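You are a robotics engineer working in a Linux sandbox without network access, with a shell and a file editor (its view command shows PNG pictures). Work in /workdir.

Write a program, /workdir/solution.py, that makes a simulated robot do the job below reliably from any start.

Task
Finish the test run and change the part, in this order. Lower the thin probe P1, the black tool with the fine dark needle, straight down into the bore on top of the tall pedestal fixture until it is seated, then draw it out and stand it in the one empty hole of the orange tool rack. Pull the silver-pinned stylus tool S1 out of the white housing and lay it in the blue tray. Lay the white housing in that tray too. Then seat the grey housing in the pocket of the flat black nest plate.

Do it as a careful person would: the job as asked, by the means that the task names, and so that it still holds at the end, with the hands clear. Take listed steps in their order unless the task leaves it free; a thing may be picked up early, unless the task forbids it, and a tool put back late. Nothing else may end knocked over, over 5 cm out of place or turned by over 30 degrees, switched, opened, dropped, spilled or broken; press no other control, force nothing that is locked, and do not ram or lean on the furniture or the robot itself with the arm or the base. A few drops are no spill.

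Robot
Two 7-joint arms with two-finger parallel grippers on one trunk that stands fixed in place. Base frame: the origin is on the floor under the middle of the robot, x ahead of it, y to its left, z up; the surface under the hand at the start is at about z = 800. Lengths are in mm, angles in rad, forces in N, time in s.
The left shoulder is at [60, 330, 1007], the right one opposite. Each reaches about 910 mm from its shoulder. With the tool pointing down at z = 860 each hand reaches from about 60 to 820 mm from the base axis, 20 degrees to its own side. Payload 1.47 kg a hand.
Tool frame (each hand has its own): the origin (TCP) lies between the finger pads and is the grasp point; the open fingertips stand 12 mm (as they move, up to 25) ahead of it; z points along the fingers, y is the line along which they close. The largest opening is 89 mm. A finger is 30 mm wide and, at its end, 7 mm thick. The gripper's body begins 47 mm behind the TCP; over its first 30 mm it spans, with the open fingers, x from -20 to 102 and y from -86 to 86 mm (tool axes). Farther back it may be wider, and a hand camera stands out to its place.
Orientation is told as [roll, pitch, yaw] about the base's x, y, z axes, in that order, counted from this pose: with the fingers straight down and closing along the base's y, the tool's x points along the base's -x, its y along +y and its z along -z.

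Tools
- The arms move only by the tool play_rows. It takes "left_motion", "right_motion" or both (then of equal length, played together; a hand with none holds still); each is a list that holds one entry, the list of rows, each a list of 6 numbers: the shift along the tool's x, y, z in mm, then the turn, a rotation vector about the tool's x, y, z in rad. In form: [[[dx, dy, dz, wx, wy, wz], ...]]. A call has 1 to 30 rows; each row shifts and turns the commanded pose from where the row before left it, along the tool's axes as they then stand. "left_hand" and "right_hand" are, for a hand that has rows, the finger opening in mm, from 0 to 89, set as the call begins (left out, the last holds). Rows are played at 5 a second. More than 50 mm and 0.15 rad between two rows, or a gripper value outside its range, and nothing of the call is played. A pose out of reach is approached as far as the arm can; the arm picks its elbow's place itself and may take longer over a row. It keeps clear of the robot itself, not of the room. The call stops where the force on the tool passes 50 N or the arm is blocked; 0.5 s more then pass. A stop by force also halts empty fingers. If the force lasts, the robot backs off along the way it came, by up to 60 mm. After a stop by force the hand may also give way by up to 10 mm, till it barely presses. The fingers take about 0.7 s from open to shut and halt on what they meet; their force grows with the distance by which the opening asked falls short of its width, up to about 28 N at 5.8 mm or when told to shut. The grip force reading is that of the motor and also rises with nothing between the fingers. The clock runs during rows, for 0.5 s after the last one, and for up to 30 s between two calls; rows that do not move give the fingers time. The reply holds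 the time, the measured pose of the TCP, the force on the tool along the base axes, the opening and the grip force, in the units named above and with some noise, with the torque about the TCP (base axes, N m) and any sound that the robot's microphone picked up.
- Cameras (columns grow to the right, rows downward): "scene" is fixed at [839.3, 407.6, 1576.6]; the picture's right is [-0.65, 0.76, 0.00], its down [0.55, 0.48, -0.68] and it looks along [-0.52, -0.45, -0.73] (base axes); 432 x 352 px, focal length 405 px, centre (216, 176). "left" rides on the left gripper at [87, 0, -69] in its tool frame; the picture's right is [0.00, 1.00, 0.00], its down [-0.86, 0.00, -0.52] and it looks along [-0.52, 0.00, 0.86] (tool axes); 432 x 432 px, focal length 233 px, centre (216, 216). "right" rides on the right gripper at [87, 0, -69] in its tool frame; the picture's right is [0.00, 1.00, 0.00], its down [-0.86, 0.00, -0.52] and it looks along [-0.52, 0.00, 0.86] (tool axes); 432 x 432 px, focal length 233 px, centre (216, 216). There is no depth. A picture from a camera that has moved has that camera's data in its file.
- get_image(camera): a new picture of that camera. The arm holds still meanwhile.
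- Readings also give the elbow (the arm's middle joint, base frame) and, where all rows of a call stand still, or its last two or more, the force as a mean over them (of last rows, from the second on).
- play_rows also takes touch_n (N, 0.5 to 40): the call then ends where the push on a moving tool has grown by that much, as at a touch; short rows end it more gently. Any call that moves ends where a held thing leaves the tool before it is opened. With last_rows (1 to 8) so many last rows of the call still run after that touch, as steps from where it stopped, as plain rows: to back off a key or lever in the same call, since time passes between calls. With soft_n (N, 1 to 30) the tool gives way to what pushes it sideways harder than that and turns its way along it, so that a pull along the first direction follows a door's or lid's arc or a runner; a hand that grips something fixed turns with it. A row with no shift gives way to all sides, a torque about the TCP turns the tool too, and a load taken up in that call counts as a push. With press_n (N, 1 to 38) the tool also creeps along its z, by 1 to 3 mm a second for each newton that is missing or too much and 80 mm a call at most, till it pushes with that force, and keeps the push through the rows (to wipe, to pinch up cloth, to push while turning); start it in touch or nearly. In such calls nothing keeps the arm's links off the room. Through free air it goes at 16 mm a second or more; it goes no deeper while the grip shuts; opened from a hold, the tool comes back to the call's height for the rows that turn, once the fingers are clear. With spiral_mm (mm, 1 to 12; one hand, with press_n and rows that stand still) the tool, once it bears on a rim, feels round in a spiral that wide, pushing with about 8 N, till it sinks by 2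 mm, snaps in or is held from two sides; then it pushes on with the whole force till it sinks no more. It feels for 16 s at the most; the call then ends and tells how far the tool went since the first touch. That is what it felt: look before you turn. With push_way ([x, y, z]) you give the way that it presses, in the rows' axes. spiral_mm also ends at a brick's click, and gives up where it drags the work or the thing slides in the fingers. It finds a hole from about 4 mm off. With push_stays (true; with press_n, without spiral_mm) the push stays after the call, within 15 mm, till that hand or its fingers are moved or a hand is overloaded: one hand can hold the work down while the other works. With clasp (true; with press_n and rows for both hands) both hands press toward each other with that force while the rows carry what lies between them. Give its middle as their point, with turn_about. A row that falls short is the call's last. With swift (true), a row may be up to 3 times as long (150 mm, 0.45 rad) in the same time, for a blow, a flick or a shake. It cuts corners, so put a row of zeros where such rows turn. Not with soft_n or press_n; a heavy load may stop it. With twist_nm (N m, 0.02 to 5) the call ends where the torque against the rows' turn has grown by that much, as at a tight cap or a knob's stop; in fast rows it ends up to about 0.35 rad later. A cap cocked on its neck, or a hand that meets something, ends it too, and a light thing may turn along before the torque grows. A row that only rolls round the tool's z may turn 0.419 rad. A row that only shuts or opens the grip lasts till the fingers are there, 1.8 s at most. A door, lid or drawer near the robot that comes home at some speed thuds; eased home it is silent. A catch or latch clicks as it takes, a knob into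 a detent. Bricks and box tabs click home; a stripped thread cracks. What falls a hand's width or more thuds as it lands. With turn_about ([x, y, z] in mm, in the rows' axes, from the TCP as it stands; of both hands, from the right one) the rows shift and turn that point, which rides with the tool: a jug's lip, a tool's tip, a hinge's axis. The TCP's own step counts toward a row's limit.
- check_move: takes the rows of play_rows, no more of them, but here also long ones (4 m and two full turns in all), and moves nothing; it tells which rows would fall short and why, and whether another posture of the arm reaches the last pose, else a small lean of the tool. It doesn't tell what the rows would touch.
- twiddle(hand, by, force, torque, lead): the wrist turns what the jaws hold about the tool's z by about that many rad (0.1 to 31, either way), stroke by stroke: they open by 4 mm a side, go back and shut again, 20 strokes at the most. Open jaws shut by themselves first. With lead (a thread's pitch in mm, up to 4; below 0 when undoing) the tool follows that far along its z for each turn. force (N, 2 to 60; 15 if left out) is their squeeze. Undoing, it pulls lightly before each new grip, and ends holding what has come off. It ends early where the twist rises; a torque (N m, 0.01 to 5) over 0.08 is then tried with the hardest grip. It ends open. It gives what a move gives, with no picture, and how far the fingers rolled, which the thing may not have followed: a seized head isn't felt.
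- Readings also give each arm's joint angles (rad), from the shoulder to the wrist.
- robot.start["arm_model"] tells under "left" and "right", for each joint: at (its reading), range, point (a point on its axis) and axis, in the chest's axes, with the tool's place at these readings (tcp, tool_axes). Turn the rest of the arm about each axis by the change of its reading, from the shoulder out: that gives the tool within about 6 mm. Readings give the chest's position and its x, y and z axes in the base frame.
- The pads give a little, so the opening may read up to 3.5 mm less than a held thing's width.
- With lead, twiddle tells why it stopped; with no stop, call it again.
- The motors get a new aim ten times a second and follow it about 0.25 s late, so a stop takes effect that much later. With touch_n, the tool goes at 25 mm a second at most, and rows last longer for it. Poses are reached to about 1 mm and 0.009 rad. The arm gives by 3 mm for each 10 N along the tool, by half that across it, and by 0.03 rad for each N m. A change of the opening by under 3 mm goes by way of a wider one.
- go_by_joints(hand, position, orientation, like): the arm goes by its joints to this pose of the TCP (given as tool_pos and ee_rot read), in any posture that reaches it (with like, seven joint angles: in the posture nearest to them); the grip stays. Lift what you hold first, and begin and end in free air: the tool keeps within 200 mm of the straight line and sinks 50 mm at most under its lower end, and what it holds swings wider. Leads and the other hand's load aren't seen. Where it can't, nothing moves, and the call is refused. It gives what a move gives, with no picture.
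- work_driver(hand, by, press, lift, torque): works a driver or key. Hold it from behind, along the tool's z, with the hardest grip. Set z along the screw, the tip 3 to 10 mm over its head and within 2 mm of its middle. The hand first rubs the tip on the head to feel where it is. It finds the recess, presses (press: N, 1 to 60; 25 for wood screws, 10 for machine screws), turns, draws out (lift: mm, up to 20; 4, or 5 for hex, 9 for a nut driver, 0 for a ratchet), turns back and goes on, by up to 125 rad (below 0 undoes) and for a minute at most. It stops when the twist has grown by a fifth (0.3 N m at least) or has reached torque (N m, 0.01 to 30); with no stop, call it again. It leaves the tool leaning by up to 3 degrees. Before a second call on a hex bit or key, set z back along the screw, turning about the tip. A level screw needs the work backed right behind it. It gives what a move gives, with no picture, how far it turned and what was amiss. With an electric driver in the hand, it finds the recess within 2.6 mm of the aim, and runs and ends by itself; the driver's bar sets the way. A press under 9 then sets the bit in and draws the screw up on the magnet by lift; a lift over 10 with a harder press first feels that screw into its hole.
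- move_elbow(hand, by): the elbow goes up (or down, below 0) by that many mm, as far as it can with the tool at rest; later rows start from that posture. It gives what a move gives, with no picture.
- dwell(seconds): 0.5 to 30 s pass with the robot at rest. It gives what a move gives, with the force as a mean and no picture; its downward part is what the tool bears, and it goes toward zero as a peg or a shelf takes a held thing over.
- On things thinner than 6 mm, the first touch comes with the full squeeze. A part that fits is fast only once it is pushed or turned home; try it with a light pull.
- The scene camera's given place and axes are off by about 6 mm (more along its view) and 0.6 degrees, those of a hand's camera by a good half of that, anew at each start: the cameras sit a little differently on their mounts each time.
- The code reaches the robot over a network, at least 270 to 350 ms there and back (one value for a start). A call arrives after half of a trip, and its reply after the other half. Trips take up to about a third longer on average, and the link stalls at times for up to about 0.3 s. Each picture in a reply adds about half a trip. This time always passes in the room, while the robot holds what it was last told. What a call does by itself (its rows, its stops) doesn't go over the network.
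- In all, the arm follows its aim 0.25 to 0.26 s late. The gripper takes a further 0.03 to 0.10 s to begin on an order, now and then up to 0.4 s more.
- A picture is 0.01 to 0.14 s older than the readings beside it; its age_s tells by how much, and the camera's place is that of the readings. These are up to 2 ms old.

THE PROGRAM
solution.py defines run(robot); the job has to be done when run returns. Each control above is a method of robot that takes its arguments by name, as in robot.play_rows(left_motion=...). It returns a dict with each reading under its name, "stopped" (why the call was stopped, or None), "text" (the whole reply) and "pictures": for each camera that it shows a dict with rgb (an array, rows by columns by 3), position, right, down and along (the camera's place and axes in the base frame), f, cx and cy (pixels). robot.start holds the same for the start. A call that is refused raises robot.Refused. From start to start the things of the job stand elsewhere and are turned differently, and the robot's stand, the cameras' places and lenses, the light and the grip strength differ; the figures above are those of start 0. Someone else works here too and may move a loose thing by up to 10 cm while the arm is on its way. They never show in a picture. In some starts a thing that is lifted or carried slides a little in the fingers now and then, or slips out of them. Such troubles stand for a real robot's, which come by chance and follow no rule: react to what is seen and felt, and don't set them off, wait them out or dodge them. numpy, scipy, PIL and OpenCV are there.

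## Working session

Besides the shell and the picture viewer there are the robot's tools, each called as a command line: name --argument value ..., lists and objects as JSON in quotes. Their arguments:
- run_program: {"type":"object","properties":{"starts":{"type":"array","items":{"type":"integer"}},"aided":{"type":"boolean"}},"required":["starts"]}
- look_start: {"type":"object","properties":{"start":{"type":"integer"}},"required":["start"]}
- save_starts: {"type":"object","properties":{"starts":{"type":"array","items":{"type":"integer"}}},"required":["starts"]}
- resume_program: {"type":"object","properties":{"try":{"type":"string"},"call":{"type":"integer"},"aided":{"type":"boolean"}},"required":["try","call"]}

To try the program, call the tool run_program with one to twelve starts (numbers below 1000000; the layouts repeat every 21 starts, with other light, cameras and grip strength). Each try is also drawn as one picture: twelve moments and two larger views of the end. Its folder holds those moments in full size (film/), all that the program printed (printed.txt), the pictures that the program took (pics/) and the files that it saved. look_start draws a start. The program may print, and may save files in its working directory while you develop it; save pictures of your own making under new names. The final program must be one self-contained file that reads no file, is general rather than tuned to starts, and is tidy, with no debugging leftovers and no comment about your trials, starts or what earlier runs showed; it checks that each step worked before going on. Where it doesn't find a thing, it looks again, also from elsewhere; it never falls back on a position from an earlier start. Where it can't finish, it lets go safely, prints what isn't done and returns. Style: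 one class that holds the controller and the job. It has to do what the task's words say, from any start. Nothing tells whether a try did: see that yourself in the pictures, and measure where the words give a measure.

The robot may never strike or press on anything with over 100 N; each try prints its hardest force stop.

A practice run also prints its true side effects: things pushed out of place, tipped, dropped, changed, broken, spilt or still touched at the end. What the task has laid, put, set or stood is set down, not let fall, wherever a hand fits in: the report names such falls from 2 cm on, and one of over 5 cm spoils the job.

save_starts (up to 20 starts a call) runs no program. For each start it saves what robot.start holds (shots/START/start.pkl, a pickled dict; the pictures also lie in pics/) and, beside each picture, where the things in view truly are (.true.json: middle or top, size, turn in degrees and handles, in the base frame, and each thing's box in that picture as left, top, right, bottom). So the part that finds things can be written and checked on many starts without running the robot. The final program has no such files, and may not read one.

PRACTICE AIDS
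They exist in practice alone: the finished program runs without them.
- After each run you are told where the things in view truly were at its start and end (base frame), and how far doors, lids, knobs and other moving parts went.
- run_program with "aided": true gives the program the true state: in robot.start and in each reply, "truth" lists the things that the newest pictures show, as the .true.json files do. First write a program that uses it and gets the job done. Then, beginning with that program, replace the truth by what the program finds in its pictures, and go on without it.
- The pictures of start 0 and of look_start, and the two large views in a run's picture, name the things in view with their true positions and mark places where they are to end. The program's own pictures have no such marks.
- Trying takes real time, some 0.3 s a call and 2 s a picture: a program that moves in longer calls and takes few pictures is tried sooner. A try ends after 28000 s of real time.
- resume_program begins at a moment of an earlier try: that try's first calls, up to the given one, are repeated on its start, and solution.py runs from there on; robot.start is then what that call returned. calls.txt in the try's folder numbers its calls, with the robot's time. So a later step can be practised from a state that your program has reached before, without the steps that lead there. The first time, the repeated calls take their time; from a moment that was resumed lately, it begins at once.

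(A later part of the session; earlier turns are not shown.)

```bash
cd /workdir && ls src dev && wc -l src/*.py && cat build.sh && cat src/00_head.py src/10_motion.py
```

```text
dev:
a.png
a1.py
a2.py
b.png
base.py
calib.py
ctx.sh
data.pkl
ed.py
exp_head.py
final_candidate.py
kin.py
l.sh
m_left0.png
m_left1.png
m_right0.png
m_right1.png
m_scene0.png
m_scene1.png
mont.py
off.py
pv.py
resume.py
rv.py
s.sh
show.py
src_v1
stress.py
stress2.py
stress3.py
sum.py
t1.py
t10.py
t11.py
t12.py
t13.py
t14.py
t15.py
t16.py
t17.py
t18.py
t19.py
t2.py
t20.py
t21.py
t22.py
t23.py
t24.py
t25.py
t26.py
t27.py
t28.py
t29.py
t3.py
t30.py
t4.py
t5.py
t6.py
t7.py
t8.py
t9.py
truth.py
v.png
v2.png
vis.py
wrap.py

src:
00_head.py
10_motion.py
30_vision.py
40_find.py
50_handle.py
60_job.py
  252 src/00_head.py
  221 src/10_motion.py
  147 src/30_vision.py
  172 src/40_find.py
  232 src/50_handle.py
  284 src/60_job.py
 1308 total
#!/bin/sh
cd /workdir; cat src/*.py > solution.py
[ "$1" = final ] || cat dev/wrap.py >> solution.py
python -m pyflakes solution.py 2>/dev/null; python -c "import solution" && wc -l solution.py
"""Finish the test run with probe P1, clear the nest plate and seat the grey housing.

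Poses are 4x4 matrices in the base frame; lengths are in mm and angles in degrees.
The frame of the probe and of the stylus lies between the two side cones, with z along the pin
and y along the cones. Every other thing's frame lies in the middle of its underside, with x
along it and z up. A grasp is the pose of a thing in the frame of the hand that holds it.
"""
from collections import namedtuple
from contextlib import suppress
from itertools import product
from types import SimpleNamespace

import cv2
import numpy as np
from numpy.linalg import inv, norm
from scipy import ndimage
from scipy.optimize import least_squares, minimize
from scipy.spatial.transform import Rotation


def shift(x=0.0, y=0.0, z=0.0):
    pose = np.eye(4)
    pose[:3, 3] = x, y, z
    return pose


def spin(rotation_vector):
    pose = np.eye(4)
    pose[:3, :3] = cv2.Rodrigues(np.array(rotation_vector, float))[0]
    return pose


def turn(axis, degrees):
    return spin(np.eye(3)["xyz".index(axis)] * np.radians(degrees))


def about(point, rotation):
    return shift(*point) @ rotation @ shift(*np.negative(point))


def nudge(values):
    """The pose for three shifts followed by three small turns."""
    return shift(*values[:3]) @ spin(np.radians(values[3:6]))


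def twist(pose):
    return Rotation.from_matrix(pose[:3, :3]).as_rotvec()


def apply(pose, points):
    return np.asarray(points, float) @ pose[:3, :3].T + pose[:3, 3]


def heading(vector):
    return np.degrees(np.arctan2(vector[1], vector[0]))


def apart(a, b):
    return norm(a[:3, 3] - b[:3, 3])


def askew(a, b):
    return np.degrees(norm(twist(inv(a) @ b)))


def standing(pose):
    """Whether a tool in this pose stands with its pin down."""
    return pose[2, 2] < -0.9


def between(a, b, step=45.0, long_way=False):
    """Hand poses from a to b: the lean changes directly, the heading the short or the long way round."""
    def split(pose):
        axis = np.cross([0, 0, -1], pose[:3, 2])
        lean = axis * np.arctan2(norm(axis), -pose[2, 2]) / max(norm(axis), 1e-9)
        return np.r_[pose[:3, 3], lean, heading(apply(spin(-lean), -pose[:3, 0]))]

    start = split(a)
    change = split(b) - start
    change[6] = (change[6] + 180) % 360 - 180
    if long_way:
        change[6] -= np.copysign(360, change[6])
    count = int(max(norm(change[:3]) / step, (np.degrees(norm(change[3:6])) + abs(change[6])) / 8)) + 1
    return [shift(*v[:3]) @ spin(v[3:6]) @ turn("z", v[6]) @ turn("y", 180)
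            for v in np.linspace(start, start + change, count + 1)[1:]]


def best(matches):
    return max(matches, key=lambda match: match[0], default=(0.0, None))


def distinct(matches):
    """The best of the matches at each place, the best first."""
    kept = []
    for match in sorted(matches, key=lambda match: -match[0]):
        if all(apart(match[1], better[1]) > 25 for better in kept):
            kept.append(match)
    return kept


def climb(score, steps):
    """The values near zero with the highest score, sought with these first steps."""
    simplex = np.vstack([np.zeros(len(steps)), np.diag(steps)])
    options = {"initial_simplex": simplex, "xatol": 0.03, "fatol": 0.01}
    return minimize(lambda values: -score(values), simplex[0], method="Nelder-Mead", options=options).x


def box(*spans):
    """The corners of a box; a single number spans both ways from zero."""
    return np.array(list(product(*[(-s, s) if np.isscalar(s) else s for s in spans])), float)


def fill(parts, spacing=8.0):
    """A cloud of points that fills these boxes."""
    grids = [np.meshgrid(*[np.linspace(low, high, int((high - low) / spacing) + 2)
                           for low, high in zip(part.min(0), part.max(0))]) for part in parts]
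    return np.vstack([np.reshape(grid, (3, -1)).T for grid in grids])


def lowest(parts, pose):
    return apply(pose, np.vstack(parts))[:, 2].min()


def tool_head(length, half_block, cone_span, half_shoulder):
    """The convex parts of a tool's black head: block, cones, shoulder and neck."""
    return [np.vstack([box(10, half_block - 3, length), box(7, half_block, length)]),
            np.vstack([box(2.5, half_block, 2.5), box(0.3, cone_span / 2, 0.3)]),
            box(9, half_shoulder, (3, 7.5)),
            box(NECK / 2, NECK / 2, (7.5, 20))]


def fingertip(opening):
    """How far the fingertips stand ahead of the TCP."""
    return np.sqrt(55 ** 2 - (opening / 2 - 9) ** 2) - 30


def hand_parts(opening):
    """The boxes that make up a hand: palm, body, camera and the two fingers with their links."""
    parts = [box(28, 52, (-75, -47)), box((-56, 38), 52, (-150, -75)), box((70, 112), 14, (-100, -62))]
    for side, (wide, thick, back, front) in product(
            (-1, 1), ((15, 7, 11, 0), (15, 14, 42, 11), (12, 30, 56, 42), (12, 48, 85, 56))):
        across = side * (opening / 2 + np.array([0, thick]))
        parts.append(box(wide, across, fingertip(opening) - np.array([back, front])))
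    return parts


def camera_pose(picture):
    pose = shift(*picture["position"])
    pose[:3, :3] = np.transpose([picture["right"], picture["down"], picture["along"]])
    return pose


def project(view, points):
    seen = (np.asarray(points) - view.pose[:3, 3]) @ view.pose[:3, :3]
    return view.focal * seen[..., :2] / np.maximum(seen[..., 2:], 1) + view.centre


def sample(image, pixels):
    return ndimage.map_coordinates(image, [pixels[..., 1], pixels[..., 0]], order=1)


def silhouette(view, parts, pose):
    """The pixels covered by those convex parts that lie wholly before the camera."""
    mask = np.zeros(view.size, np.uint8)
    for part in parts:
        if apply(inv(view.pose) @ pose, part)[:, 2].min() > 10:
            pixels = np.round(project(view, apply(pose, part))).astype(np.int32)
            cv2.fillConvexPoly(mask, cv2.convexHull(pixels), 1)
    return mask


def outline(view, parts, pose):
    """Points of a thing along its outline in a view, and the outline's outward normals there."""
    points, normals = [], []
    for part in parts:
        pixels = project(view, apply(pose, part))
        hull = cv2.convexHull(pixels.astype(np.float32), returnPoints=False).ravel()
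        for a, b in zip(hull, np.roll(hull, -1)):
            edge = pixels[b] - pixels[a]
            count = min(int(norm(edge) / 1.5), 60)
            points.append(part[a] + np.outer((np.arange(count) + 0.5) / max(count, 1), part[b] - part[a]))
            normals.append(np.tile([edge[1], -edge[0]], (count, 1)) / max(norm(edge), 1))
    points, normals = np.vstack(points), np.vstack(normals)
    outer = sample(silhouette(view, parts, pose), project(view, apply(pose, points)) + 1.7 * normals) == 0
    return points[outer], normals[outer]


def blur(image, width):
    return cv2.GaussianBlur(image.astype(np.float32), (0, 0), width)


HANDS = ("right", "left")
OTHER = {"right": "left", "left": "right"}
SIDE = {"right": -1, "left": 1}
MOUNT = shift(86.7, 0, -69.1) @ turn("y", -31.1) @ turn("z", 90)
CAMERA_SPREAD = (3, 3, 3, 0.35, 0.35, 0.35, 2)  # how far its place, axes and focal length (%) tend to be off
STILL = [0.0] * 6
WIDE_OPEN, HALF_OPEN = 88, 56
ATTEMPTS = 14

TABLE = 800.0
FREE_AIR = 900.0
CARRYING_GAP = 20.0
NECK, HEAD = 12.7, 20.0
PIN_TIP = {"probe": 55.0, "stylus": 57.5}
CONE_SPAN = {"probe": 41.2, "stylus": 39.2}
BORE = np.array([0.0, 0.0, 82.0])
RACK_TOP, RACK_HOLES = 40.0, (-54.0, 0.0, 54.0)
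TRAY_FLOOR, POCKET_FLOOR, NEST_TOP = 3.5, 7.0, 9.0
POCKET = np.array([32.0, 21.0])
HOUSING_DECK, HOUSING_TOP = 12.6, 14.5
HOUSING_HOLE = np.array([16.0, 5.0, HOUSING_TOP - 1])
HOUSINGS = ("white housing", "grey housing")
BLACK_THINGS = ("probe", "stylus", "pedestal", "nest", "rack tools", "key fixture")

# How far over the mouth of each hole a tool's cones are when it stands in that hole.
SEATS = {"probe": {"pedestal": 22.0, "rack": 20.0}, "stylus": {"white housing": 46.0}}

SHAPES = {
    "probe": tool_head((-9, 3), 14.5, CONE_SPAN["probe"], 14) + [box(1, 1, (20, PIN_TIP["probe"]))],
    "stylus": tool_head((-10.7, 4.3), 13.4, CONE_SPAN["stylus"], 8.7) + [box(2, 2, (20, PIN_TIP["stylus"]))],
    "pedestal": [box(30, 29, (0, 5)), box(14, 14, (5, 44)), box(9, 9, (44, BORE[2]))],
    "rack": [box(83.5, 29.5, (0, 4)), box(80, 12.5, (4, RACK_TOP))],
    "tray": [box(85, 35, (0, TRAY_FLOOR)), box((-85, -81), 35, (0, 14)), box((81, 85), 35, (0, 14)),
             box(85, (-35, -31), (0, 14)), box(85, (31, 35), (0, 14))],
    "nest": [box(36, 26, (0, NEST_TOP))],
    "key fixture": [box(36.5, 26, (0, 10)), box(37, 26, (10, 20)), box(32, 14, (20, 82))],
    "white housing": [box(31, 20, (0, HOUSING_TOP))],
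    "grey housing": [box(31, 20, (0, HOUSING_TOP))],
}

# How a thing shows in a picture: the parts that stand out and the tone in which they do, the step
# of that tone at their outline, its least value inside, and the quality that counts as a match.
Look = namedtuple("Look", "parts tone step inside match")
LOOKS = {
    "probe": Look(SHAPES["probe"][:-1], "black", 0.25, 0.2, 0.57),
    "stylus": Look(SHAPES["stylus"][:-1], "black", 0.25, 0.2, 0.57),
    "pedestal": Look(SHAPES["pedestal"][:-1], "dark", 0.2, 0.2, 0.55),
    "nest": Look([box(35.5, 25.5, (0, NEST_TOP + 1))], "dark", 0.2, -np.inf, 0.7),
    "key fixture": Look(SHAPES["key fixture"][:1], "dark", 0.2, -np.inf, 0.6),
    "rack": Look(SHAPES["rack"], "orange", 0.2, 0.25, 0.6),
    "tray": Look([np.vstack([box(84.5, 30.5, (0, 14)), box(80.5, 34.5, (0, 14))])], "blue", 0.08, -np.inf, 0.72),
    "white housing": Look([box(31, 20, (HOUSING_TOP,))], "light", 0.12, 1.2, 0.75),
    "grey housing": Look([box(31, 20, (HOUSING_TOP,))], "light", 0.06, 0.8, 0.78),
}
STANDING_MATCH, SURE_MATCH = 0.75, 0.78
FAR_TRUST = 0.75

# A way to take a thing: the hand, the grasp, the opening before and the opening asked for
# when gripping, and the width of the thing between the fingers.
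Grip = namedtuple("Grip", "hand grasp opening squeeze width")
HEAD_GRIP = Grip("left", shift(z=17) @ turn("y", 12) @ turn("z", 90), 42, 0, HEAD)


class Job:
    """The controller of the two arms, and the job.

    A part of the job that fails raises RuntimeError; a load that slips out raises InterruptedError.
    """

    def __init__(self, robot):
        self.robot = robot
        self.state = dict(robot.start)
        self.arms = robot.start["arm_model"]
        self.chest = shift(*robot.start["chest position"])
        self.shoulder = {hand: apply(self.chest, self.arms[hand]["point"][0]) for hand in HANDS}
        self.mount_error = {hand: np.eye(4) for hand in HANDS}
        self.zoom = {hand: 1.0 for hand in HANDS}
        self.camera_offset = {
            hand: shift(*(self.tool(hand) - camera_pose(robot.start["pictures"][hand]) @ inv(MOUNT))[:3, 3])
            for hand in HANDS}
        self.shapes = dict(SHAPES)
        self.holes = {"pedestal": BORE, "white housing": HOUSING_HOLE}
        self.things = {}  # the poses of the things at rest
        self.held = {}  # each hand's load
        self.lost = {}  # the last poses of things that must be found again
        self.failed_poses = []  # hand poses tried since the last good grip
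        self.misses = 0  # grips that failed in a row
        self.parked = set()
        self.clicked = False

    # ---- The arms' geometry

    def tool(self, hand):
        rotation = Rotation.from_euler("xyz", self.state[hand + "_ee_rot"]).as_rotvec()
        return shift(*self.state[hand + "_tool_pos"]) @ spin(rotation) @ turn("y", 180)

    def hand_and_load(self, hand):
        parts, load = hand_parts(self.state[hand + "_width"]), self.held.get(hand)
        return parts + [apply(load.grasp, part) for part in SHAPES[load.name]] if load else parts

    def stretch(self, hand, pose):
        """The distance from the shoulder to the wrist with the hand in this pose."""
        arm = apply(pose, (0, 0, -247)) - self.shoulder[hand]
        return np.hypot(norm(np.cross(arm, pose[:3, 2])) - 76, arm @ pose[:3, 2])

    def forward(self, hand, angles):
        """The hand's pose at these joint angles."""
        arm, pose = self.arms[hand], self.chest
        for point, axis, angle in zip(arm["point"], arm["axis"], angles - arm["at"]):
            pose = pose @ about(point, spin(np.multiply(axis, angle)))
        tcp = shift(*arm["tcp"])
        tcp[:3, :3] = np.transpose(arm["tool_axes"])
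        return pose @ tcp

    def posture(self, hand, pose):
        """Joint angles, with the elbow up, that reach a pose with some room to spare; else None."""
        if not 185 < self.stretch(hand, pose) < 636:
            return None

        def misfit(angles):
            error = inv(self.forward(hand, angles)) @ pose
            return np.r_[error[:3, 3], 300 * twist(error), 3 * (angles - seed)[[2, 4]]]

        azimuth = np.radians(heading(apply(pose, (0, 0, -247)) - self.shoulder[hand]))
        seed = np.array([-SIDE[hand] * np.clip(azimuth, -2, 2), 0.2, 0.2, 1.7, 0, 1.2, 0])
        seed[6] = -SIDE[hand] * np.radians(heading((inv(self.forward(hand, seed)) @ pose)[:3, 0]))
        low, high = np.transpose(self.arms[hand]["range"]) + [[0.12], [-0.12]]
        bounds = np.append(low[:6], -7), np.append(high[:6], 7)
        found = least_squares(misfit, seed, bounds=bounds, max_nfev=40, ftol=0.01)
        angles = np.append(found.x[:6], (found.x[6] + np.pi) % (2 * np.pi) - np.pi)
        return angles if norm(found.fun[:6]) < 2 and low[6] < angles[6] < high[6] else None

    def raised(self, hand, pose, level=FREE_AIR):
        """The pose lifted till hand and load are over a level, and drawn in as far as the reach asks."""
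        pose = shift(z=max(0, level - lowest(self.hand_and_load(hand), pose))) @ pose
        inward = (self.shoulder[hand] - pose[:3, 3])[:2] / 200
        for _ in range(50):
            if self.stretch(hand, pose) > 634:
                pose = shift(*inward) @ pose
        return pose

    def clearance(self, parts, pose, ignored=()):
        """The least distance from these parts to the known things."""
        cloud, least = apply(pose, fill(parts)), np.inf
        for name in set(self.things) - set(ignored):
            local = apply(inv(self.things[name]), cloud)
            for part in self.shapes[name]:
                least = min(least, norm(local - local.clip(part.min(0), part.max(0)), axis=1).min())
        return least

    def lift_needed(self, cloud):
        """How far these points must rise (or may sink) to pass over the table and the things on it."""
        floor = np.where(np.abs(cloud[:, 1]) < 440, TABLE, FREE_AIR)
        for name, pose in self.things.items():
            corners = apply(pose, np.vstack(self.shapes[name]))
            beside = (cloud - cloud.clip(corners.min(0), corners.max(0)))[:, :2]
            floor = np.maximum(floor, corners[:, 2].max() * (norm(beside, axis=1) < CARRYING_GAP))
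        return (floor + CARRYING_GAP - cloud[:, 2]).max()

    def low_route(self, hand, poses):
        """A route through these poses that keeps the load low, so that it cannot fall far."""
        cloud, poses = fill(self.hand_and_load(hand)), [self.tool(hand)] + poses
        least = np.array([pose[2, 3] + self.lift_needed(apply(pose, cloud)) for pose in poses])
        least = ndimage.maximum_filter1d(least, 3)
        least[[0, -1]] = np.maximum(least[[0, -1]], (poses[0][2, 3], poses[-1][2, 3]))
        route = poses[:1]
        for index, pose in enumerate(poses):
            height = (least - 20 * np.abs(np.arange(len(poses)) - index)).max()
            route += between(route[-1], shift(z=height - pose[2, 3]) @ pose, 30)
        return route[1:]

    def aim(self, hand, target, distance, lean, swing=0, roll=0, up=12, side=0):
        """The hand's pose for a look at a point. The line of sight leans from the vertical and swings
        from the arm's direction, the hand rolls about it, and the point shows up and aside in the picture."""
        azimuth = heading(target - self.shoulder[hand]) + swing
        return (shift(*target) @ turn("z", azimuth) @ turn("y", 180 - lean) @ turn("z", swing + roll - 90)
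                @ shift(z=-distance) @ turn("x", -up) @ turn("y", side) @ inv(MOUNT))

    # ---- Moving

    def read(self, reply):
        """Take in a reply's readings, and notice when a held thing has gone."""
        self.state.update(reply)
        self.clicked |= "click" in reply["text"]
        for hand, load in list(self.held.items()):
            if self.state[hand + "_width"] < load.squeeze + 0.7:
                self.lost[load.name] = self.tool(hand) @ self.held.pop(hand).grasp
                raise InterruptedError(f"the {load.name} slipped out of the fingers")

    def rows(self, hand, poses):
        steps = [inv(a) @ b for a, b in zip([self.tool(hand)] + poses, poses)]
        return [np.r_[step[:3, 3], twist(step)].round(5).tolist() for step in steps]

    def play(self, hand, rows, **options):
        """Play rows; False if a touch that was asked for ended them."""
        for first in range(0, len(rows), 30):
            self.read(self.robot.play_rows(**{hand + "_motion": [rows[first:first + 30]]}, **options))
            if self.state["stopped"] and "touch_n" in options:
                return False
            if self.state["stopped"]:
                raise RuntimeError(self.state["stopped"])
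        return True

    def line(self, hand, goal, step=30.0, **options):
        return self.play(hand, self.rows(hand, between(self.tool(hand), goal, step)), **options)

    def move_by(self, hand, vector, step, **options):
        return self.line(hand, shift(*vector) @ self.tool(hand), step, **options)

    def settle(self, hand, goal, tolerance=0.7, point=(0, 0, 0)):
        """Work off the arm's error at a point of the hand; False if it touches something."""
        for gain in (0.8, 0.6, 0.5, 0.5, 0.5):
            error = apply(goal, point) - apply(self.tool(hand), point)
            if norm(error) < tolerance:
                break
            if not self.move_by(hand, gain * error, 1.5, touch_n=4):
                return False
        return True

    def sink(self, hand, start, drops, point=(0, 0, 0), step=1.0):
        """Go down from a pose in short calls that keep a point of the hand plumb; False at a touch."""
        for drop in drops:
            error = apply(start, point) - apply(self.tool(hand), point)
            if not self.move_by(hand, (*error[:2] / 2, -drop), step, touch_n=3):
                return False
        return True

    def fingers(self, hand, opening):
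        self.read(self.robot.play_rows(**{hand + "_motion": [[STILL]], hand + "_hand": float(opening)}))

    def glide(self, hand, goal):
        """Go straight to a place over the goal, if the arm can."""
        for long_way in (False, True):
            if hand in self.held:
                poses = self.low_route(hand, between(self.tool(hand), goal, 20, long_way))
            else:
                poses = between(self.tool(hand), self.raised(hand, goal), 35, long_way)
            sketch = self.rows(hand, poses[::-(len(poses) // 30 + 1)][::-1])
            if self.robot.check_move(**{hand + "_motion": [sketch]})["text"].startswith("every"):
                return self.play(hand, self.rows(hand, poses))
        return False

    def swing(self, hand, goal):
        """Go by the joints to a place over the goal, if the arm can; such a move may sag on its way."""
        level = FREE_AIR + (45 if hand in self.held else 75)
        goal = self.raised(hand, goal, level)
        angles = self.posture(hand, goal)
        if angles is None:
            return False
        self.rise(hand, level)
        orientation = Rotation.from_rotvec(twist(goal @ turn("y", 180))).as_euler("xyz")
        try:
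            self.read(self.robot.go_by_joints(hand=hand, position=goal[:3, 3].tolist(),
                                              orientation=orientation.tolist(), like=angles.tolist()))
        except self.robot.Refused:
            return False
        return apart(self.tool(hand), goal) < 15

    def rise(self, hand, level=FREE_AIR):
        goal = self.raised(hand, self.tool(hand), level)
        if apart(self.tool(hand), goal) > 4:
            self.line(hand, goal, 20)

    def travel(self, hand, goal, opening=None, company=False):
        """Go to a pose by way of free air. The other hand is parked first, unless it keeps company."""
        if not company:
            self.park(OTHER[hand])
        self.parked.discard(hand)
        if hand not in self.held:
            self.rise(hand)
            if opening is not None and abs(self.state[hand + "_width"] - opening) > 2:
                self.fingers(hand, opening)
        near = apart(self.tool(hand), goal) < 80 and askew(self.tool(hand), goal) < 25
        ways = (self.glide, self.swing) if near or hand in self.held else (self.swing, self.glide)
        if not any(way(hand, goal) for way in ways):
            raise RuntimeError(f"the {hand} arm finds no way")
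        self.play(hand, self.rows(hand, between(self.tool(hand), goal, 20)) + [STILL])

    def park(self, hand):
        if hand not in self.parked:
            self.travel(hand, shift(340, SIDE[hand] * 430, 1080) @ turn("x", 180), company=True)
            self.parked.add(hand)
```

```bash
cd /workdir && cat src/30_vision.py src/40_find.py
```

```text
    # ---- Seeing

    def look(self, hand):
        """A picture of this hand's camera, as tones relative to the table's colour."""
        picture = self.robot.get_image(camera=hand)["pictures"][hand]
        view = SimpleNamespace(
            hand=hand, size=picture["rgb"].shape[:2], focal=picture["f"] * self.zoom[hand],
            centre=np.array([picture["cx"], picture["cy"]]) - 0.5,
            pose=self.camera_offset[hand] @ camera_pose(picture) @ self.mount_error[hand])
        own_hand = silhouette(view, self.hand_and_load(hand), self.tool(hand))
        view.clear = 1 - cv2.dilate(own_hand, np.ones((9, 9)))
        colours = picture["rgb"].astype(np.float32) + 4
        colours /= np.median(colours[view.clear > 0], axis=0)
        red, green, blue = np.moveaxis(colours, 2, 0)
        view.tones = {"light": colours.mean(2), "dark": 1 - colours.max(2), "orange": red - blue, "blue": blue - red,
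                      "black": np.log(1.1 / (0.1 + colours.max(2) + 1.3 * np.abs(blue - red))),
                      "red": np.log(red / np.sqrt(green * blue))}
        return view

    def unhidden(self, name, view):
        """The pixels where neither the hand nor a known thing can hide this thing or be taken for it."""
        groups = (BLACK_THINGS, HOUSINGS, ("tray", *PIN_TIP, *HOUSINGS))
        alike = next((group for group in groups if name in group), ())
        clear = view.clear.copy()
        for other in set(alike) & set(self.things) - {name}:
            clear[cv2.dilate(silhouette(view, self.shapes[other], self.things[other]), None) > 0] = 0
        return clear

    def fit(self, name, view, pose):
        """Slide and turn a thing on its level till its outline fits the view. Gives (quality, pose)."""
        parts, tone, step, least, _ = LOOKS[name]
        clear, image = self.unhidden(name, view), blur(view.tones[tone], 0.6)

        def moved(x, y, yaw):
            return shift(x, y) @ about(pose[:3, 3], turn("z", yaw)) @ pose

        def contrast(places, gap):
            pixels = project(view, places)
            return (sample(image, pixels - gap * normals) - sample(image, pixels + gap * normals)) / step

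        for coarse in (True, False):
            points, normals = outline(view, parts, pose)
            seen = sample(clear, project(view, apply(pose, points)) + normals) > 0
            if seen.sum() < max(20, 0.5 * len(seen)):
                return 0.0, pose
            points, normals = points[seen], normals[seen]
            if coarse:
                slides, yaws = np.array(list(product(*[np.arange(-9, 10, 1.5)] * 2, [0]))), np.arange(-9, 10, 3)
                places = np.array([apply(moved(0, 0, yaw), points) + slides[:, None] for yaw in yaws])
                scores = np.clip(contrast(places, 1.6), 0, 1).mean(2)
                yaw, slide = np.unravel_index(scores.argmax(), scores.shape)
                pose = moved(*slides[slide, :2], yaws[yaw])
        pose = moved(*climb(lambda values: np.arcsinh(contrast(apply(moved(*values), points), 1)).mean(), [1, 1, 2]))
        inside = image[silhouette(view, parts, pose) > 0]
        if not (inside.size and np.quantile(inside, 0.35) > least or standing(pose)):
            return 0.0, pose
        quality = np.clip(contrast(apply(pose, points), 1.3), 0, 1).mean() * seen.mean() ** 0.25
        if name in PIN_TIP and not standing(pose):
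            pin, pose = self.pin(view, pose) if pose[2, 2] < 0.5 else (0.6, pose)
            quality *= 0.65 + 0.35 * pin
        return quality, pose

    def pin(self, view, pose):
        """Turn a lying tool to its pin, which may be dark or shine. Gives (quality, pose)."""
        def strength(trial):
            left, *core, right = sample(image, project(view, apply(trial, lines)))
            return np.clip((np.abs(core - (left + right) / 2).max(0) - np.abs(left - right) / 2) / 0.1, 0, 1).mean()

        image = blur(view.tones["light"], 0.6)
        lines = [[(0, y, z) for z in range(25, 53)] for y in (-4.5, -0.8, 0, 0.8, 4.5)]
        trials = {yaw: pose @ about((0, 0, 8), turn("x", yaw)) for yaw in range(-9, 10)}
        return best((strength(trial) - abs(yaw) / 100, trial) for yaw, trial in trials.items())

    def search(self, name, view, rest):
        """The likeliest poses of a thing in a view; rest gives its height and which side is up."""
        parts, tone, step, _, _ = LOOKS[name]
        cell, aside = 2.5, view.pose[1, 3]
        middle = aside if abs(aside) > 500 else np.clip(aside, -150, 150)
        x, y = np.meshgrid(np.arange(160, 950, cell), middle + np.arange(-400, 400, cell))
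        level = apply(rest, parts[0])[:, 2].mean()
        pixels = project(view, np.dstack([x, y, np.full_like(x, level)]))
        plan = sample(blur(view.tones[tone], 0.7), pixels)
        edges = np.tanh(4 * (blur(plan, 0.6) - blur(plan, 2)) / step)
        edges *= cv2.erode(sample(self.unhidden(name, view), pixels), np.ones((3, 3)))
        half = int(np.abs(np.vstack(parts)).max() * 1.2 / cell) + 6
        above = SimpleNamespace(pose=shift(z=level - 1e5), focal=1e5 / cell, centre=half, size=(2 * half + 1,) * 2)
        yaws = np.arange(0, 360 if name in PIN_TIP else 180, 10)
        scores = []
        for yaw in yaws:
            shape = silhouette(above, parts, turn("z", yaw) @ rest)
            scores.append(cv2.filter2D(edges, -1, blur(shape, 0.6) - blur(shape, 2)))
        scores = np.dstack(scores)
        tops = (scores == ndimage.maximum_filter(scores, (15, 15, 13), mode="wrap")) & (scores > 1)
        peaks = sorted(zip(*np.nonzero(tops)), key=scores.item)[-14:]
        return [shift(x[peak[:2]], y[peak[:2]]) @ turn("z", yaws[peak[2]]) @ rest for peak in peaks]

    def spot(self, view, point, tone, radius, width, reach):
        """Find a level ring (or, with radius 0, a dot) within reach of a point. Gives (quality, middle)."""
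        cell, half = 0.2, radius + 2.2 * width
        steps = np.arange(-round((reach + half) / cell), round((reach + half) / cell) + 1) * cell
        x, y = np.meshgrid(steps, steps)
        plan = sample(view.tones[tone], project(view, point + np.dstack([x, y, 0 * x])))
        margin = round(reach / cell)
        pattern = np.exp(-((np.hypot(x, y)[margin:-margin, margin:-margin] - radius) / width) ** 2)
        scores = cv2.matchTemplate(plan, pattern.astype(np.float32), cv2.TM_CCOEFF_NORMED)
        _, quality, _, place = cv2.minMaxLoc(scores)
        return quality, point + np.append((np.array(place) - margin) * cell, 0)

    def mouth(self, fixture, view, point, reach):
        """Find the rack's hole as a dark dot, or the bore as one in a red ring. Gives (quality, middle)."""
        if fixture == "rack":
            return self.spot(view, point, "dark", 0, 2.2, reach)
        ring, ring_middle = self.spot(view, point, "red", 5.2, 1.1, reach)
        dot, dot_middle = self.spot(view, ring_middle, "dark", 0, 1.6, 3)
        return np.sqrt(max(ring * dot, 0)), dot_middle if dot > min(0.9, ring + 0.1) else ring_middle

    def needle(self, views, pose):
        """Correct the held probe's pose by its needle, as the holding hand and the other one see it."""
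        images = [blur(view.tones["dark"], 0.7) for view in views]

        def moved(x, pitch, y, roll):
            return pose @ about((0, 0, 45), nudge([x, y, 0, roll, pitch, 0]))

        def ridge(trial, along, side=np.max):
            points, darker = apply(trial, np.outer(along, (0, 0, 1))), []
            for view, image in zip(views, images):
                aside = np.cross(trial[:3, 2], points[0] - view.pose[:3, 3])
                rows = sample(image, project(view, points + np.outer((0, -2.2, 2.2), aside / norm(aside))[:, None]))
                darker.append(rows[0] - side(rows[1:], axis=0))
            return np.array(darker)

        shaft = np.arange(36, PIN_TIP["probe"] - 2)
        across = max(product(np.arange(-4, 4.1, 0.8), (-4, 0, 4)),
                     key=lambda values: ridge(moved(*values, 0, 0), shaft)[0].clip(0).sum())
        slid = max(product(range(-14, 15), range(-27, 28, 3)),
                   key=lambda values: ridge(moved(*across, *values), shaft)[1].clip(0).sum())
        pose = moved(*across, *slid)
        for along in (shaft, np.arange(31, PIN_TIP["probe"] - 2, 0.5)):
            pose = moved(*climb(lambda values: ridge(moved(*values), along, np.mean).mean(), [0.5, 2, 0.5, 2]))
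            strength = np.median(ridge(pose, shaft), axis=1, keepdims=True)
            if strength.min() < 0.1:
                raise RuntimeError("the probe's needle is not seen")
            ahead = np.arange(38, 80, 0.25)
            present = (ridge(pose, ahead) / strength).clip(0, 1).mean(0) - 0.5
            pose = pose @ shift(z=ahead[present.cumsum().argmax()] - PIN_TIP["probe"])
        return pose

    # ---- Finding things

    def overlook(self, point, distance, lean=8):
        """A view of a point, by the hand that is at work or else by the other one."""
        for hand, more, roll in product(sorted(HANDS, key=self.parked.__contains__), (0, 17), (0, 80, -80, 140, -140)):
            pose = self.aim(hand, point, distance, lean + more, roll=roll)
            pose = shift(z=max(0, FREE_AIR - lowest(self.hand_and_load(hand), pose))) @ pose
            if self.posture(hand, pose) is not None:
                with suppress(RuntimeError):
                    self.travel(hand, pose, WIDE_OPEN)
                    return self.look(hand)
        raise RuntimeError("no hand gets a view of the place")

    def survey(self, ahead=0, aside=170):
        """Views of the near and the far half of the bench, on both sides."""
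        views = []
        for hand in HANDS:
            for pose in (shift(440 + ahead, SIDE[hand] * aside, 1140) @ turn("y", 195),
                         shift(520 - ahead, SIDE[hand] * aside, 1110) @ turn("z", 180) @ turn("y", 211)):
                self.travel(hand, pose, WIDE_OPEN)
                views.append(self.look(hand))
        return views

    def calibrate(self, hand, earlier_views):
        """Learn how a hand's camera sits on its mount, and its true focal length, by seeing the
        bore's ring from several sides. Its earlier views are corrected too."""
        bore, sightings = apply(self.things["pedestal"], BORE), []
        for sight in ((190, 15, 0, 0, 10, 0), (180, 40, 30, 100, 0, 0), (250, 35, 0, 50, 28, 25),
                      (180, 35, 0, 0, 5, 0), (250, 35, 0, -50, 28, -25), (180, 40, -30, -100, 0, 0)):
            with suppress(RuntimeError):
                self.travel(hand, self.raised(hand, self.aim(hand, bore, *sight)), WIDE_OPEN)
                view = self.look(hand)
                quality, middle = self.mouth("pedestal", view, bore, 22)
                if quality > 0.5:
                    bore = bore if sightings else middle
                    sightings.append((view, project(view, middle)))

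        def misfit(values):
            point, error, zoom = values[:3], nudge(values[3:9]), 1 + values[9] / 100
            misses = [project(SimpleNamespace(pose=view.pose @ error, focal=view.focal * zoom, centre=view.centre),
                              point) - pixel for view, pixel in sightings]
            return np.r_[np.ravel(misses) / 0.15, (point[2] - bore[2]) / 0.5, values[3:] / CAMERA_SPREAD]

        found = least_squares(misfit, np.r_[bore, np.zeros(7)])
        if len(sightings) < 4 or np.abs(found.fun).max() > 7:
            raise RuntimeError(f"the {hand} camera is not calibrated")
        error, zoom = nudge(found.x[3:9]), 1 + found.x[9] / 100
        self.mount_error[hand], self.zoom[hand] = self.mount_error[hand] @ error, self.zoom[hand] * zoom
        self.things["pedestal"][:2, 3] = found.x[:2]
        for view in earlier_views:
            view.pose, view.focal = view.pose @ error, view.focal * zoom

    def ground(self, name, point):
        """How far over the table the floor is on which a loose thing rests at this point."""
        floors = [("white housing", (31, 20), HOUSING_DECK)] if name in PIN_TIP else []
        for holder, size, floor in floors + [("tray", (80, 30), TRAY_FLOOR), ("nest", (30, 20), POCKET_FLOOR)]:
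            if holder != name and holder in self.things:
                if (np.abs(apply(inv(self.things[holder]), point)[:2]) < size).all():
                    return round(self.things[holder][2, 3] - TABLE) + floor
        return 0.0

    def candidates(self, name, views):
        """What may be this thing in the views, as (quality, pose, view), the best first."""
        def fitted(seed, view):
            return (*self.fit(name, view, shift(z=self.ground(name, seed[:3, 3])) @ seed), view)

        rests = [shift(z=TABLE)]
        if name in PIN_TIP:
            rests = [shift(z=TABLE + HEAD / 2) @ turn("y", 90), shift(z=TABLE - lowest(SHAPES[name], np.eye(4)))]
        found = distinct(fitted(seed, view) for view, rest in product(views, rests)
                         for seed in self.search(name, view, rest))
        if name in PIN_TIP and best(found)[0] < SURE_MATCH:
            found += [fitted(shift(*pose[:2, 3]) @ turn("z", yaw) @ rests[0], view)
                      for (_, pose, view), yaw in product(found[:5], range(0, 360, 18))]
        return distinct(match for match in found if match[0] > 0.45)

    def note(self, name, pose, view):
        """Remember where a thing is; of the rack also which hole has no tool's dark head over it."""
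        def darkness(x):
            head = apply(pose, box((x - 9, x + 9), 0, (65,)))
            return sample(blur(view.tones["dark"], 1.2), project(view, head)).sum()

        if name == "rack":
            if "rack" not in self.things:
                empty = min(RACK_HOLES, key=darkness)
                self.holes["rack"] = np.array([empty, 0, RACK_TOP])
                self.shapes["rack tools"] = [box((x - 21, x + 21), 10, (RACK_TOP, 73))
                                             for x in RACK_HOLES if x != empty]
            self.things["rack tools"] = pose
        self.things[name] = pose
        self.lost.pop(name, None)

    def confirm(self, name, view):
        """Whether a view shows a thing where it is thought to be; its pose is then brought up to date."""
        return name in self.things and self.accept(name, *self.fit(name, view, self.things[name]), view)

    def accept(self, name, quality, pose, view):
        """Whether a match is good enough; it is then remembered."""
        good = quality > (STANDING_MATCH if standing(pose) else LOOKS[name].match)
        if good:
            self.note(name, pose, view)
        return good

    def hole(self, fixture):
        return apply(self.where(fixture), self.holes[fixture])

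    def stands_in(self, name, fixture, view):
        """Whether a view shows a tool standing in a fixture's hole; its pose is then remembered."""
        def best_turn(places):
            return best(self.fit(name, view, place @ turn("z", yaw)) for place in places for yaw in range(0, 180, 18))

        seat = shift(*self.holes[fixture]) @ shift(z=SEATS[name][fixture]) @ turn("y", 180)
        seats = [self.things[fixture] @ turn("z", end) @ seat for end in ((0, 180) if fixture in HOUSINGS else (0,))]
        quality, pose = best_turn([best_turn(seats)[1]])
        return min(apart(pose, seat) for seat in seats) < 12 and self.accept(name, quality, pose, view)

    def find_standing(self, name, fixture):
        """Whether a tool is found standing in a fixture, which may itself have been moved."""
        for lean in (42, 28):
            view = self.overlook(self.hole(fixture), 220, lean)
            if self.stands_in(name, fixture, view):
                return True
            if not self.confirm(fixture, view):
                self.find(fixture)
        return False

    def find_nest(self, views):
        """Whether the views lead to the nest plate, which holds the white housing with the stylus in it."""
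        for _, guess, view in self.candidates("white housing", views):
            _, pose = self.fit("white housing", view, shift(z=TABLE + POCKET_FLOOR - guess[2, 3]) @ guess)
            self.things["white housing"] = pose
            if any(self.stands_in("stylus", "white housing", other) for other in views):
                self.things["nest"] = pose @ shift(z=-POCKET_FLOOR)
                return self.find_standing("stylus", "white housing")
        return False

    def find(self, name):
        """Look for a thing round its last place, then all over the bench, and check it from close by."""
        if name in self.things:
            self.lost[name] = self.things.pop(name)
        rounds = [self.survey, lambda: self.survey(90, 300), lambda: self.survey(0, 600)]
        if name in self.lost:
            last = np.append(self.lost[name][:2, 3], TABLE)
            rounds.insert(0, lambda: [self.overlook(last, 330)])
            for fixture in SEATS.get(name, ()):
                if norm((self.hole(fixture) - last)[:2]) < 45 and self.find_standing(name, fixture):
                    return
        for views in rounds:
            matches = []
            for quality, guess, view in self.candidates(name, views())[:3]:
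                matches.append((FAR_TRUST * quality, guess, view))
                with suppress(RuntimeError):
                    if best(matches)[0] < SURE_MATCH:
                        matches += self.candidates(name, [self.overlook(guess[:3, 3], 200)])
            if matches and self.accept(name, *best(matches)):
                for neighbour in sorted({"tray", "nest", "stylus"} & set(self.things) - {name}):
                    if apart(self.things[neighbour], self.things[name]) < 130:
                        self.confirm(neighbour, best(matches)[2])
                return
        raise RuntimeError(f"the {name} is not found")

    def where(self, name):
        if name not in self.things:
            self.find(name)
        return self.things[name]

    def clear_spot(self, cost=lambda spot: 0):
        """A point on the table, far from all things, that both hands reach."""
        spots = [shift(x, y, TABLE) for x, y in product(range(360, 580, 20), range(-120, 121, 20))]
        return max(spots, key=lambda spot: min(self.clearance([box(1, 1, (0, 1))], spot), 110)
                   - 0.15 * apart(spot, shift(500, 0, TABLE)) - cost(spot))
```

```bash
cd /workdir && cat src/50_handle.py
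```

```text
    # ---- Taking and putting

    @staticmethod
    def neck_grips(hands, sides=(1, -1), leans=(0, 20, 35), rolls=(0, 18, -18)):
        """Grips on a tool's neck. Side 1 has the camera over the pin. The hand leans over the head, or
        (below 0, for a tool that stands on its head) over the pin."""
        return [Grip(hand, shift(-11.5 * side, 0, fingertip(NECK) - 8) @ turn("y", side * (90 - lean))
                     @ turn("z", roll + face) @ shift(z=-16.5), 26, 0, NECK)
                for roll, lean, hand, side, face in product(rolls, leans, hands, sides, (0, 180))]

    @staticmethod
    def cone_grips(name, holds):
        """Light grips on the points of a tool's cones. A hold gives the angle between the fingers and
        the pin, and how far the points are from the pads' middle line and from their ends."""
        span = CONE_SPAN[name]
        return [Grip(hand, shift(side * x, 0, fingertip(span) - depth) @ turn("y", side * angle) @ turn("z", face),
                     span + 14, span - 2.6, span)
                for (angle, x, depth), side, hand, face in product(holds, (1, -1), HANDS, (0, 180))]

    @staticmethod
    def housing_grips(hands, leans, yaws=(90, -90)):
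        """Grips on a housing's ends (yaw 90 or -90) or its sides, with the fingertips clear of the nest's rim."""
        grips = []
        for lean, hand, yaw in product(leans, hands, yaws):
            width = 62 if yaw % 180 else 40
            over = 4 + 15 * abs(np.sin(np.radians(lean)))
            grasp = shift(z=fingertip(width)) @ turn("y", -lean) @ shift(z=over) @ turn("x", 180) @ turn("z", yaw)
            grips.append(Grip(hand, grasp, width + 14, 0, width))
        return grips

    def any_grips(self, name):
        if name in HOUSINGS:
            return self.housing_grips(HANDS, (0, 15, -15, 28, -28), (90, -90, 0, 180))
        return (self.neck_grips(HANDS) + self.neck_grips(HANDS, leans=[-62], rolls=[0])
                + self.cone_grips(name, [(90, 0, 7), (55, -6, 7), (125, 6, 7), (155, -6, 7)])
                + self.neck_grips(HANDS, leans=(-62, -85), rolls=(0, 90)))

    def grip_pose(self, name, grip):
        """The hand's pose for a grip, with the fingertips just clear of what the thing rests on."""
        pose = self.things[name] @ inv(grip.grasp)
        reach = min(lowest(hand_parts(opening), pose) for opening in (grip.opening, grip.width))
        return shift(z=np.clip(lowest(SHAPES[name], self.things[name]) + 2 - reach, 0, 7)) @ pose

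    def can_reach(self, hand, pose, name, *openings):
        """Whether a hand can come down to a pose at a thing, and has not failed there twice."""
        parts = [part for opening in openings for part in hand_parts(opening)]
        if pose[2, 2] > -0.55 or lowest(parts, pose) < TABLE + 1:
            return False
        if sum(apart(pose, failed) < 5 and askew(pose, failed) < 6 for failed in self.failed_poses) > 1:
            return False
        return (all(self.clearance(parts, shift(z=height) @ pose, [name]) > 1.5 for height in (0, 20, 45))
                and self.posture(hand, pose) is not None)

    def hover(self, hand, goal, name, opening=None):
        """Go over a goal and look at a thing there, from elsewhere if need be; False if it has moved."""
        before, over = self.things[name], self.raised(hand, shift(z=60) @ goal @ shift(x=-30))
        over = over @ shift(y=(inv(over) @ goal)[1, 3])
        if hand in self.held:
            over = goal @ shift(x=(inv(goal) @ before)[0, 3] - 42)
            lift = self.lift_needed(apply(over, fill(self.hand_and_load(hand))))
            over = self.raised(hand, shift(z=lift + 4) @ over, TABLE)
        for higher in (0, 45):
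            self.travel(hand, self.raised(hand, shift(z=higher) @ over, TABLE), opening)
            seen = self.confirm(name, self.look(hand))
            if seen:
                break
        else:
            self.find(name)
        if apart(before, self.things[name]) > 7 or askew(before, self.things[name]) > 8:
            return False
        if not seen:
            self.travel(hand, over, opening)
        return True

    def close_on(self, name, pose, grip):
        """Shut the fingers on a thing at this pose; they centre it and turn it square."""
        hand = grip.hand
        self.fingers(hand, grip.squeeze)
        if not -1.7 < self.state[hand + "_width"] - grip.width < (6 if grip.width <= HEAD else 1.5):
            raise RuntimeError(f"the {name} is not in the {hand} hand")
        grasp = inv(self.tool(hand)) @ pose
        across = max(np.vstack([grasp[:3, :3].T, -grasp[:3, :3].T]), key=lambda axis: axis[1])
        grasp = shift(y=-grasp[1, 3]) @ about(grasp[:3, 3], spin(np.cross(across, (0, 1, 0)))) @ grasp
        self.things.pop(name, None)
        self.held[hand] = SimpleNamespace(name=name, grasp=grasp, squeeze=grip.squeeze, width=grip.width,
                                          makeshift=False)

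    def pick(self, name, grips):
        """Take a thing by the first of these grips that fits. Gives the hand, or None if no grip fits."""
        for _ in range(4):
            lift = 40 if standing(self.where(name)) else 12
            grip = next((grip for grip in grips if self.can_reach(
                grip.hand, self.grip_pose(name, grip), name, grip.opening, grip.width)), None)
            if grip is None:
                return None
            self.failed_poses.append(self.grip_pose(name, grip))
            if self.hover(grip.hand, self.grip_pose(name, grip), name, grip.opening):
                break
        else:
            raise RuntimeError(f"the {name} is not seen from over it")
        hand, goal = grip.hand, self.grip_pose(name, grip)
        try:
            self.line(hand, self.raised(hand, shift(z=60) @ goal, TABLE), 15)
            if not (self.line(hand, shift(z=26) @ goal, 5, touch_n=5) and self.sink(hand, goal, (4, 10, 10), step=2.5)):
                if apart(self.tool(hand), goal) > 4:
                    raise RuntimeError(f"the {hand} hand met something on its way to the {name}")
            self.settle(hand, goal)
            self.close_on(name, self.things[name], grip)
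        except RuntimeError:
            self.misses += 1
            self.fingers(hand, grip.opening)
            raise
        self.failed_poses, self.misses = [], 0
        self.move_by(hand, (0, 0, lift), 4)
        return hand

    def touch_pose(self, hand, point, lean=14, swing=0):
        """The pose in which the shut fingertips bear on a point with their edge."""
        azimuth = heading(point - self.shoulder[hand]) + swing
        return shift(*point) @ turn("z", azimuth) @ turn("y", 180 - lean) @ shift(-12, 0, -fingertip(0))

    def touch_down(self, hand, goal, name):
        """Lower the shut fingertips till they feel a thing."""
        self.travel(hand, self.raised(hand, shift(z=50) @ goal), 0)
        self.line(hand, self.raised(hand, shift(z=40) @ goal, TABLE), 12)
        leeway = 30 if name in HOUSINGS else 18
        if not self.line(hand, shift(z=leeway) @ goal, 5, touch_n=4) or self.sink(hand, goal, (leeway - 9, 4, 8, 7)):
            raise RuntimeError(f"the {name} is not felt at its height")

    def slide(self, hand, way):
        """Move the hand sideways while it presses down lightly."""
        self.move_by(hand, way, 1.2, press_n=3, push_way=(-self.tool(hand)[2, :3]).tolist())

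    def drag_clear(self, name):
        """Drag a thing toward the open, or toward the middle of the tray, under the shut fingertips."""
        def room(way):
            places = [shift(*way * share) @ pose for share in (0.15, 0.5, 1)]
            gaps = [min(self.clearance(SHAPES[name], place, [name]), 60) for place in places]
            return np.sqrt(gaps).sum() - apart(places[-1], spot) / 40

        pose, spot, self.misses = self.where(name), self.clear_spot(), 0
        if standing(pose):
            self.failed_poses = []
            self.find(name)
            raise RuntimeError(f"no grip holds the standing {name}")
        top = np.append(pose[:2, 3], apply(pose, np.vstack(SHAPES[name]))[:, 2].max())
        way = max((apply(turn("z", angle), (35, 0, 0)) for angle in range(0, 360, 15)), key=room)
        if self.ground(name, top) == TRAY_FLOOR:
            along = np.clip(apply(inv(self.things["tray"]), top)[0], -30, 30)
            way = (apply(self.things["tray"], (along, 0, 0)) - top) * (0.7, 0.7, 0)
        for lean, swing, hand in product((4, 20, 36, 52), (0, 25, -25, 55, -55, 90, -90, 135, -135), HANDS):
            goal = self.touch_pose(hand, top, lean, swing)
            if self.can_reach(hand, goal, name, 0) and self.can_reach(hand, shift(*way) @ goal, name, 0):
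                break
        else:
            self.find(name)
            raise RuntimeError(f"no hand gets at the {name}")
        self.failed_poses.append(goal)
        self.lost[name] = self.things.pop(name)
        self.touch_down(hand, goal, name)
        self.slide(hand, way)
        self.move_by(hand, (0, 0, 10), 3)

    def fetch(self, name, grips):
        """Get a thing into a hand by one of these grips; if none fits or holds, move it into the open first."""
        for hand, load in self.held.items():
            if load.name == name:
                return hand
        if self.misses > 2:
            self.drag_clear(name)
        for _ in range(5):
            hand = self.pick(name, grips)
            if hand:
                return hand
            hand = self.pick(name, self.any_grips(name))
            if hand:
                self.held[hand].makeshift = True
                self.put_aside(hand)
            else:
                self.drag_clear(name)
        raise RuntimeError(f"no grip fits the {name}")

    def release(self, hand):
        load = self.held.pop(hand)
        self.things[load.name] = self.tool(hand) @ load.grasp
        self.fingers(hand, max(load.width + 6, 26))

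    def set_down(self, hand, goal):
        self.line(hand, self.raised(hand, shift(z=32) @ goal, TABLE), 8)
        if self.line(hand, shift(z=20) @ goal, 5, touch_n=4):
            self.sink(hand, goal, (8, 5, 3, 5, 8), step=1.2)
        self.release(hand)

    def put(self, hand, places, holder=None):
        """Set the held thing down at the first of these places in reach (in the holder's frame, if any)."""
        load = self.held[hand]
        for _ in range(3):
            origin = self.where(holder) if holder else np.eye(4)
            goals = [place @ inv(load.grasp) for place in places]
            goal = next((goal for goal in goals if goal[2, 2] < -0.6
                         and self.clearance(self.hand_and_load(hand), origin @ goal, [holder, "stylus"]) > 2
                         and self.posture(hand, origin @ goal) is not None), None)
            if goal is None:
                raise RuntimeError(f"no place for the {load.name} is in reach")
            if not holder:
                self.travel(hand, shift(z=32) @ goal)
                break
            if self.hover(hand, origin @ goal, holder):
                goal = self.things[holder] @ goal
                break
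        else:
            raise RuntimeError(f"the {holder} is not seen from over it")
        self.set_down(hand, goal)
        if load.name in PIN_TIP:
            pivot, pin = self.things[load.name][:3, 3], self.things[load.name][:3, 2]
            self.things[load.name] = (shift(*pivot[:2], TABLE + self.ground(load.name, pivot) + HEAD / 2)
                                      @ turn("z", heading(pin)) @ turn("y", 90))
        else:
            self.things[load.name] = goal @ load.grasp
        self.move_by(hand, (0, 0, 25), 5)

    def put_aside(self, hand):
        """Lay the held thing on a clear spot of the table."""
        spot = self.clear_spot()
        places = [spot @ turn("z", yaw) for yaw in (90, 45, 0, -45, -90, 135, -135, 180)]
        if self.held[hand].name in PIN_TIP:
            lying = [place @ shift(-20, 0, HEAD / 2 + max(2, 55 * np.sin(np.radians(dip)) - 9))
                     @ turn("y", 90 + dip) @ turn("z", face)
                     for dip, place, face in product((0, 15, -20, 40), places[:6], (0, 180))]
            places = lying + [place @ shift(z=HEAD / 2) for place in places]
        self.put(hand, places)
```

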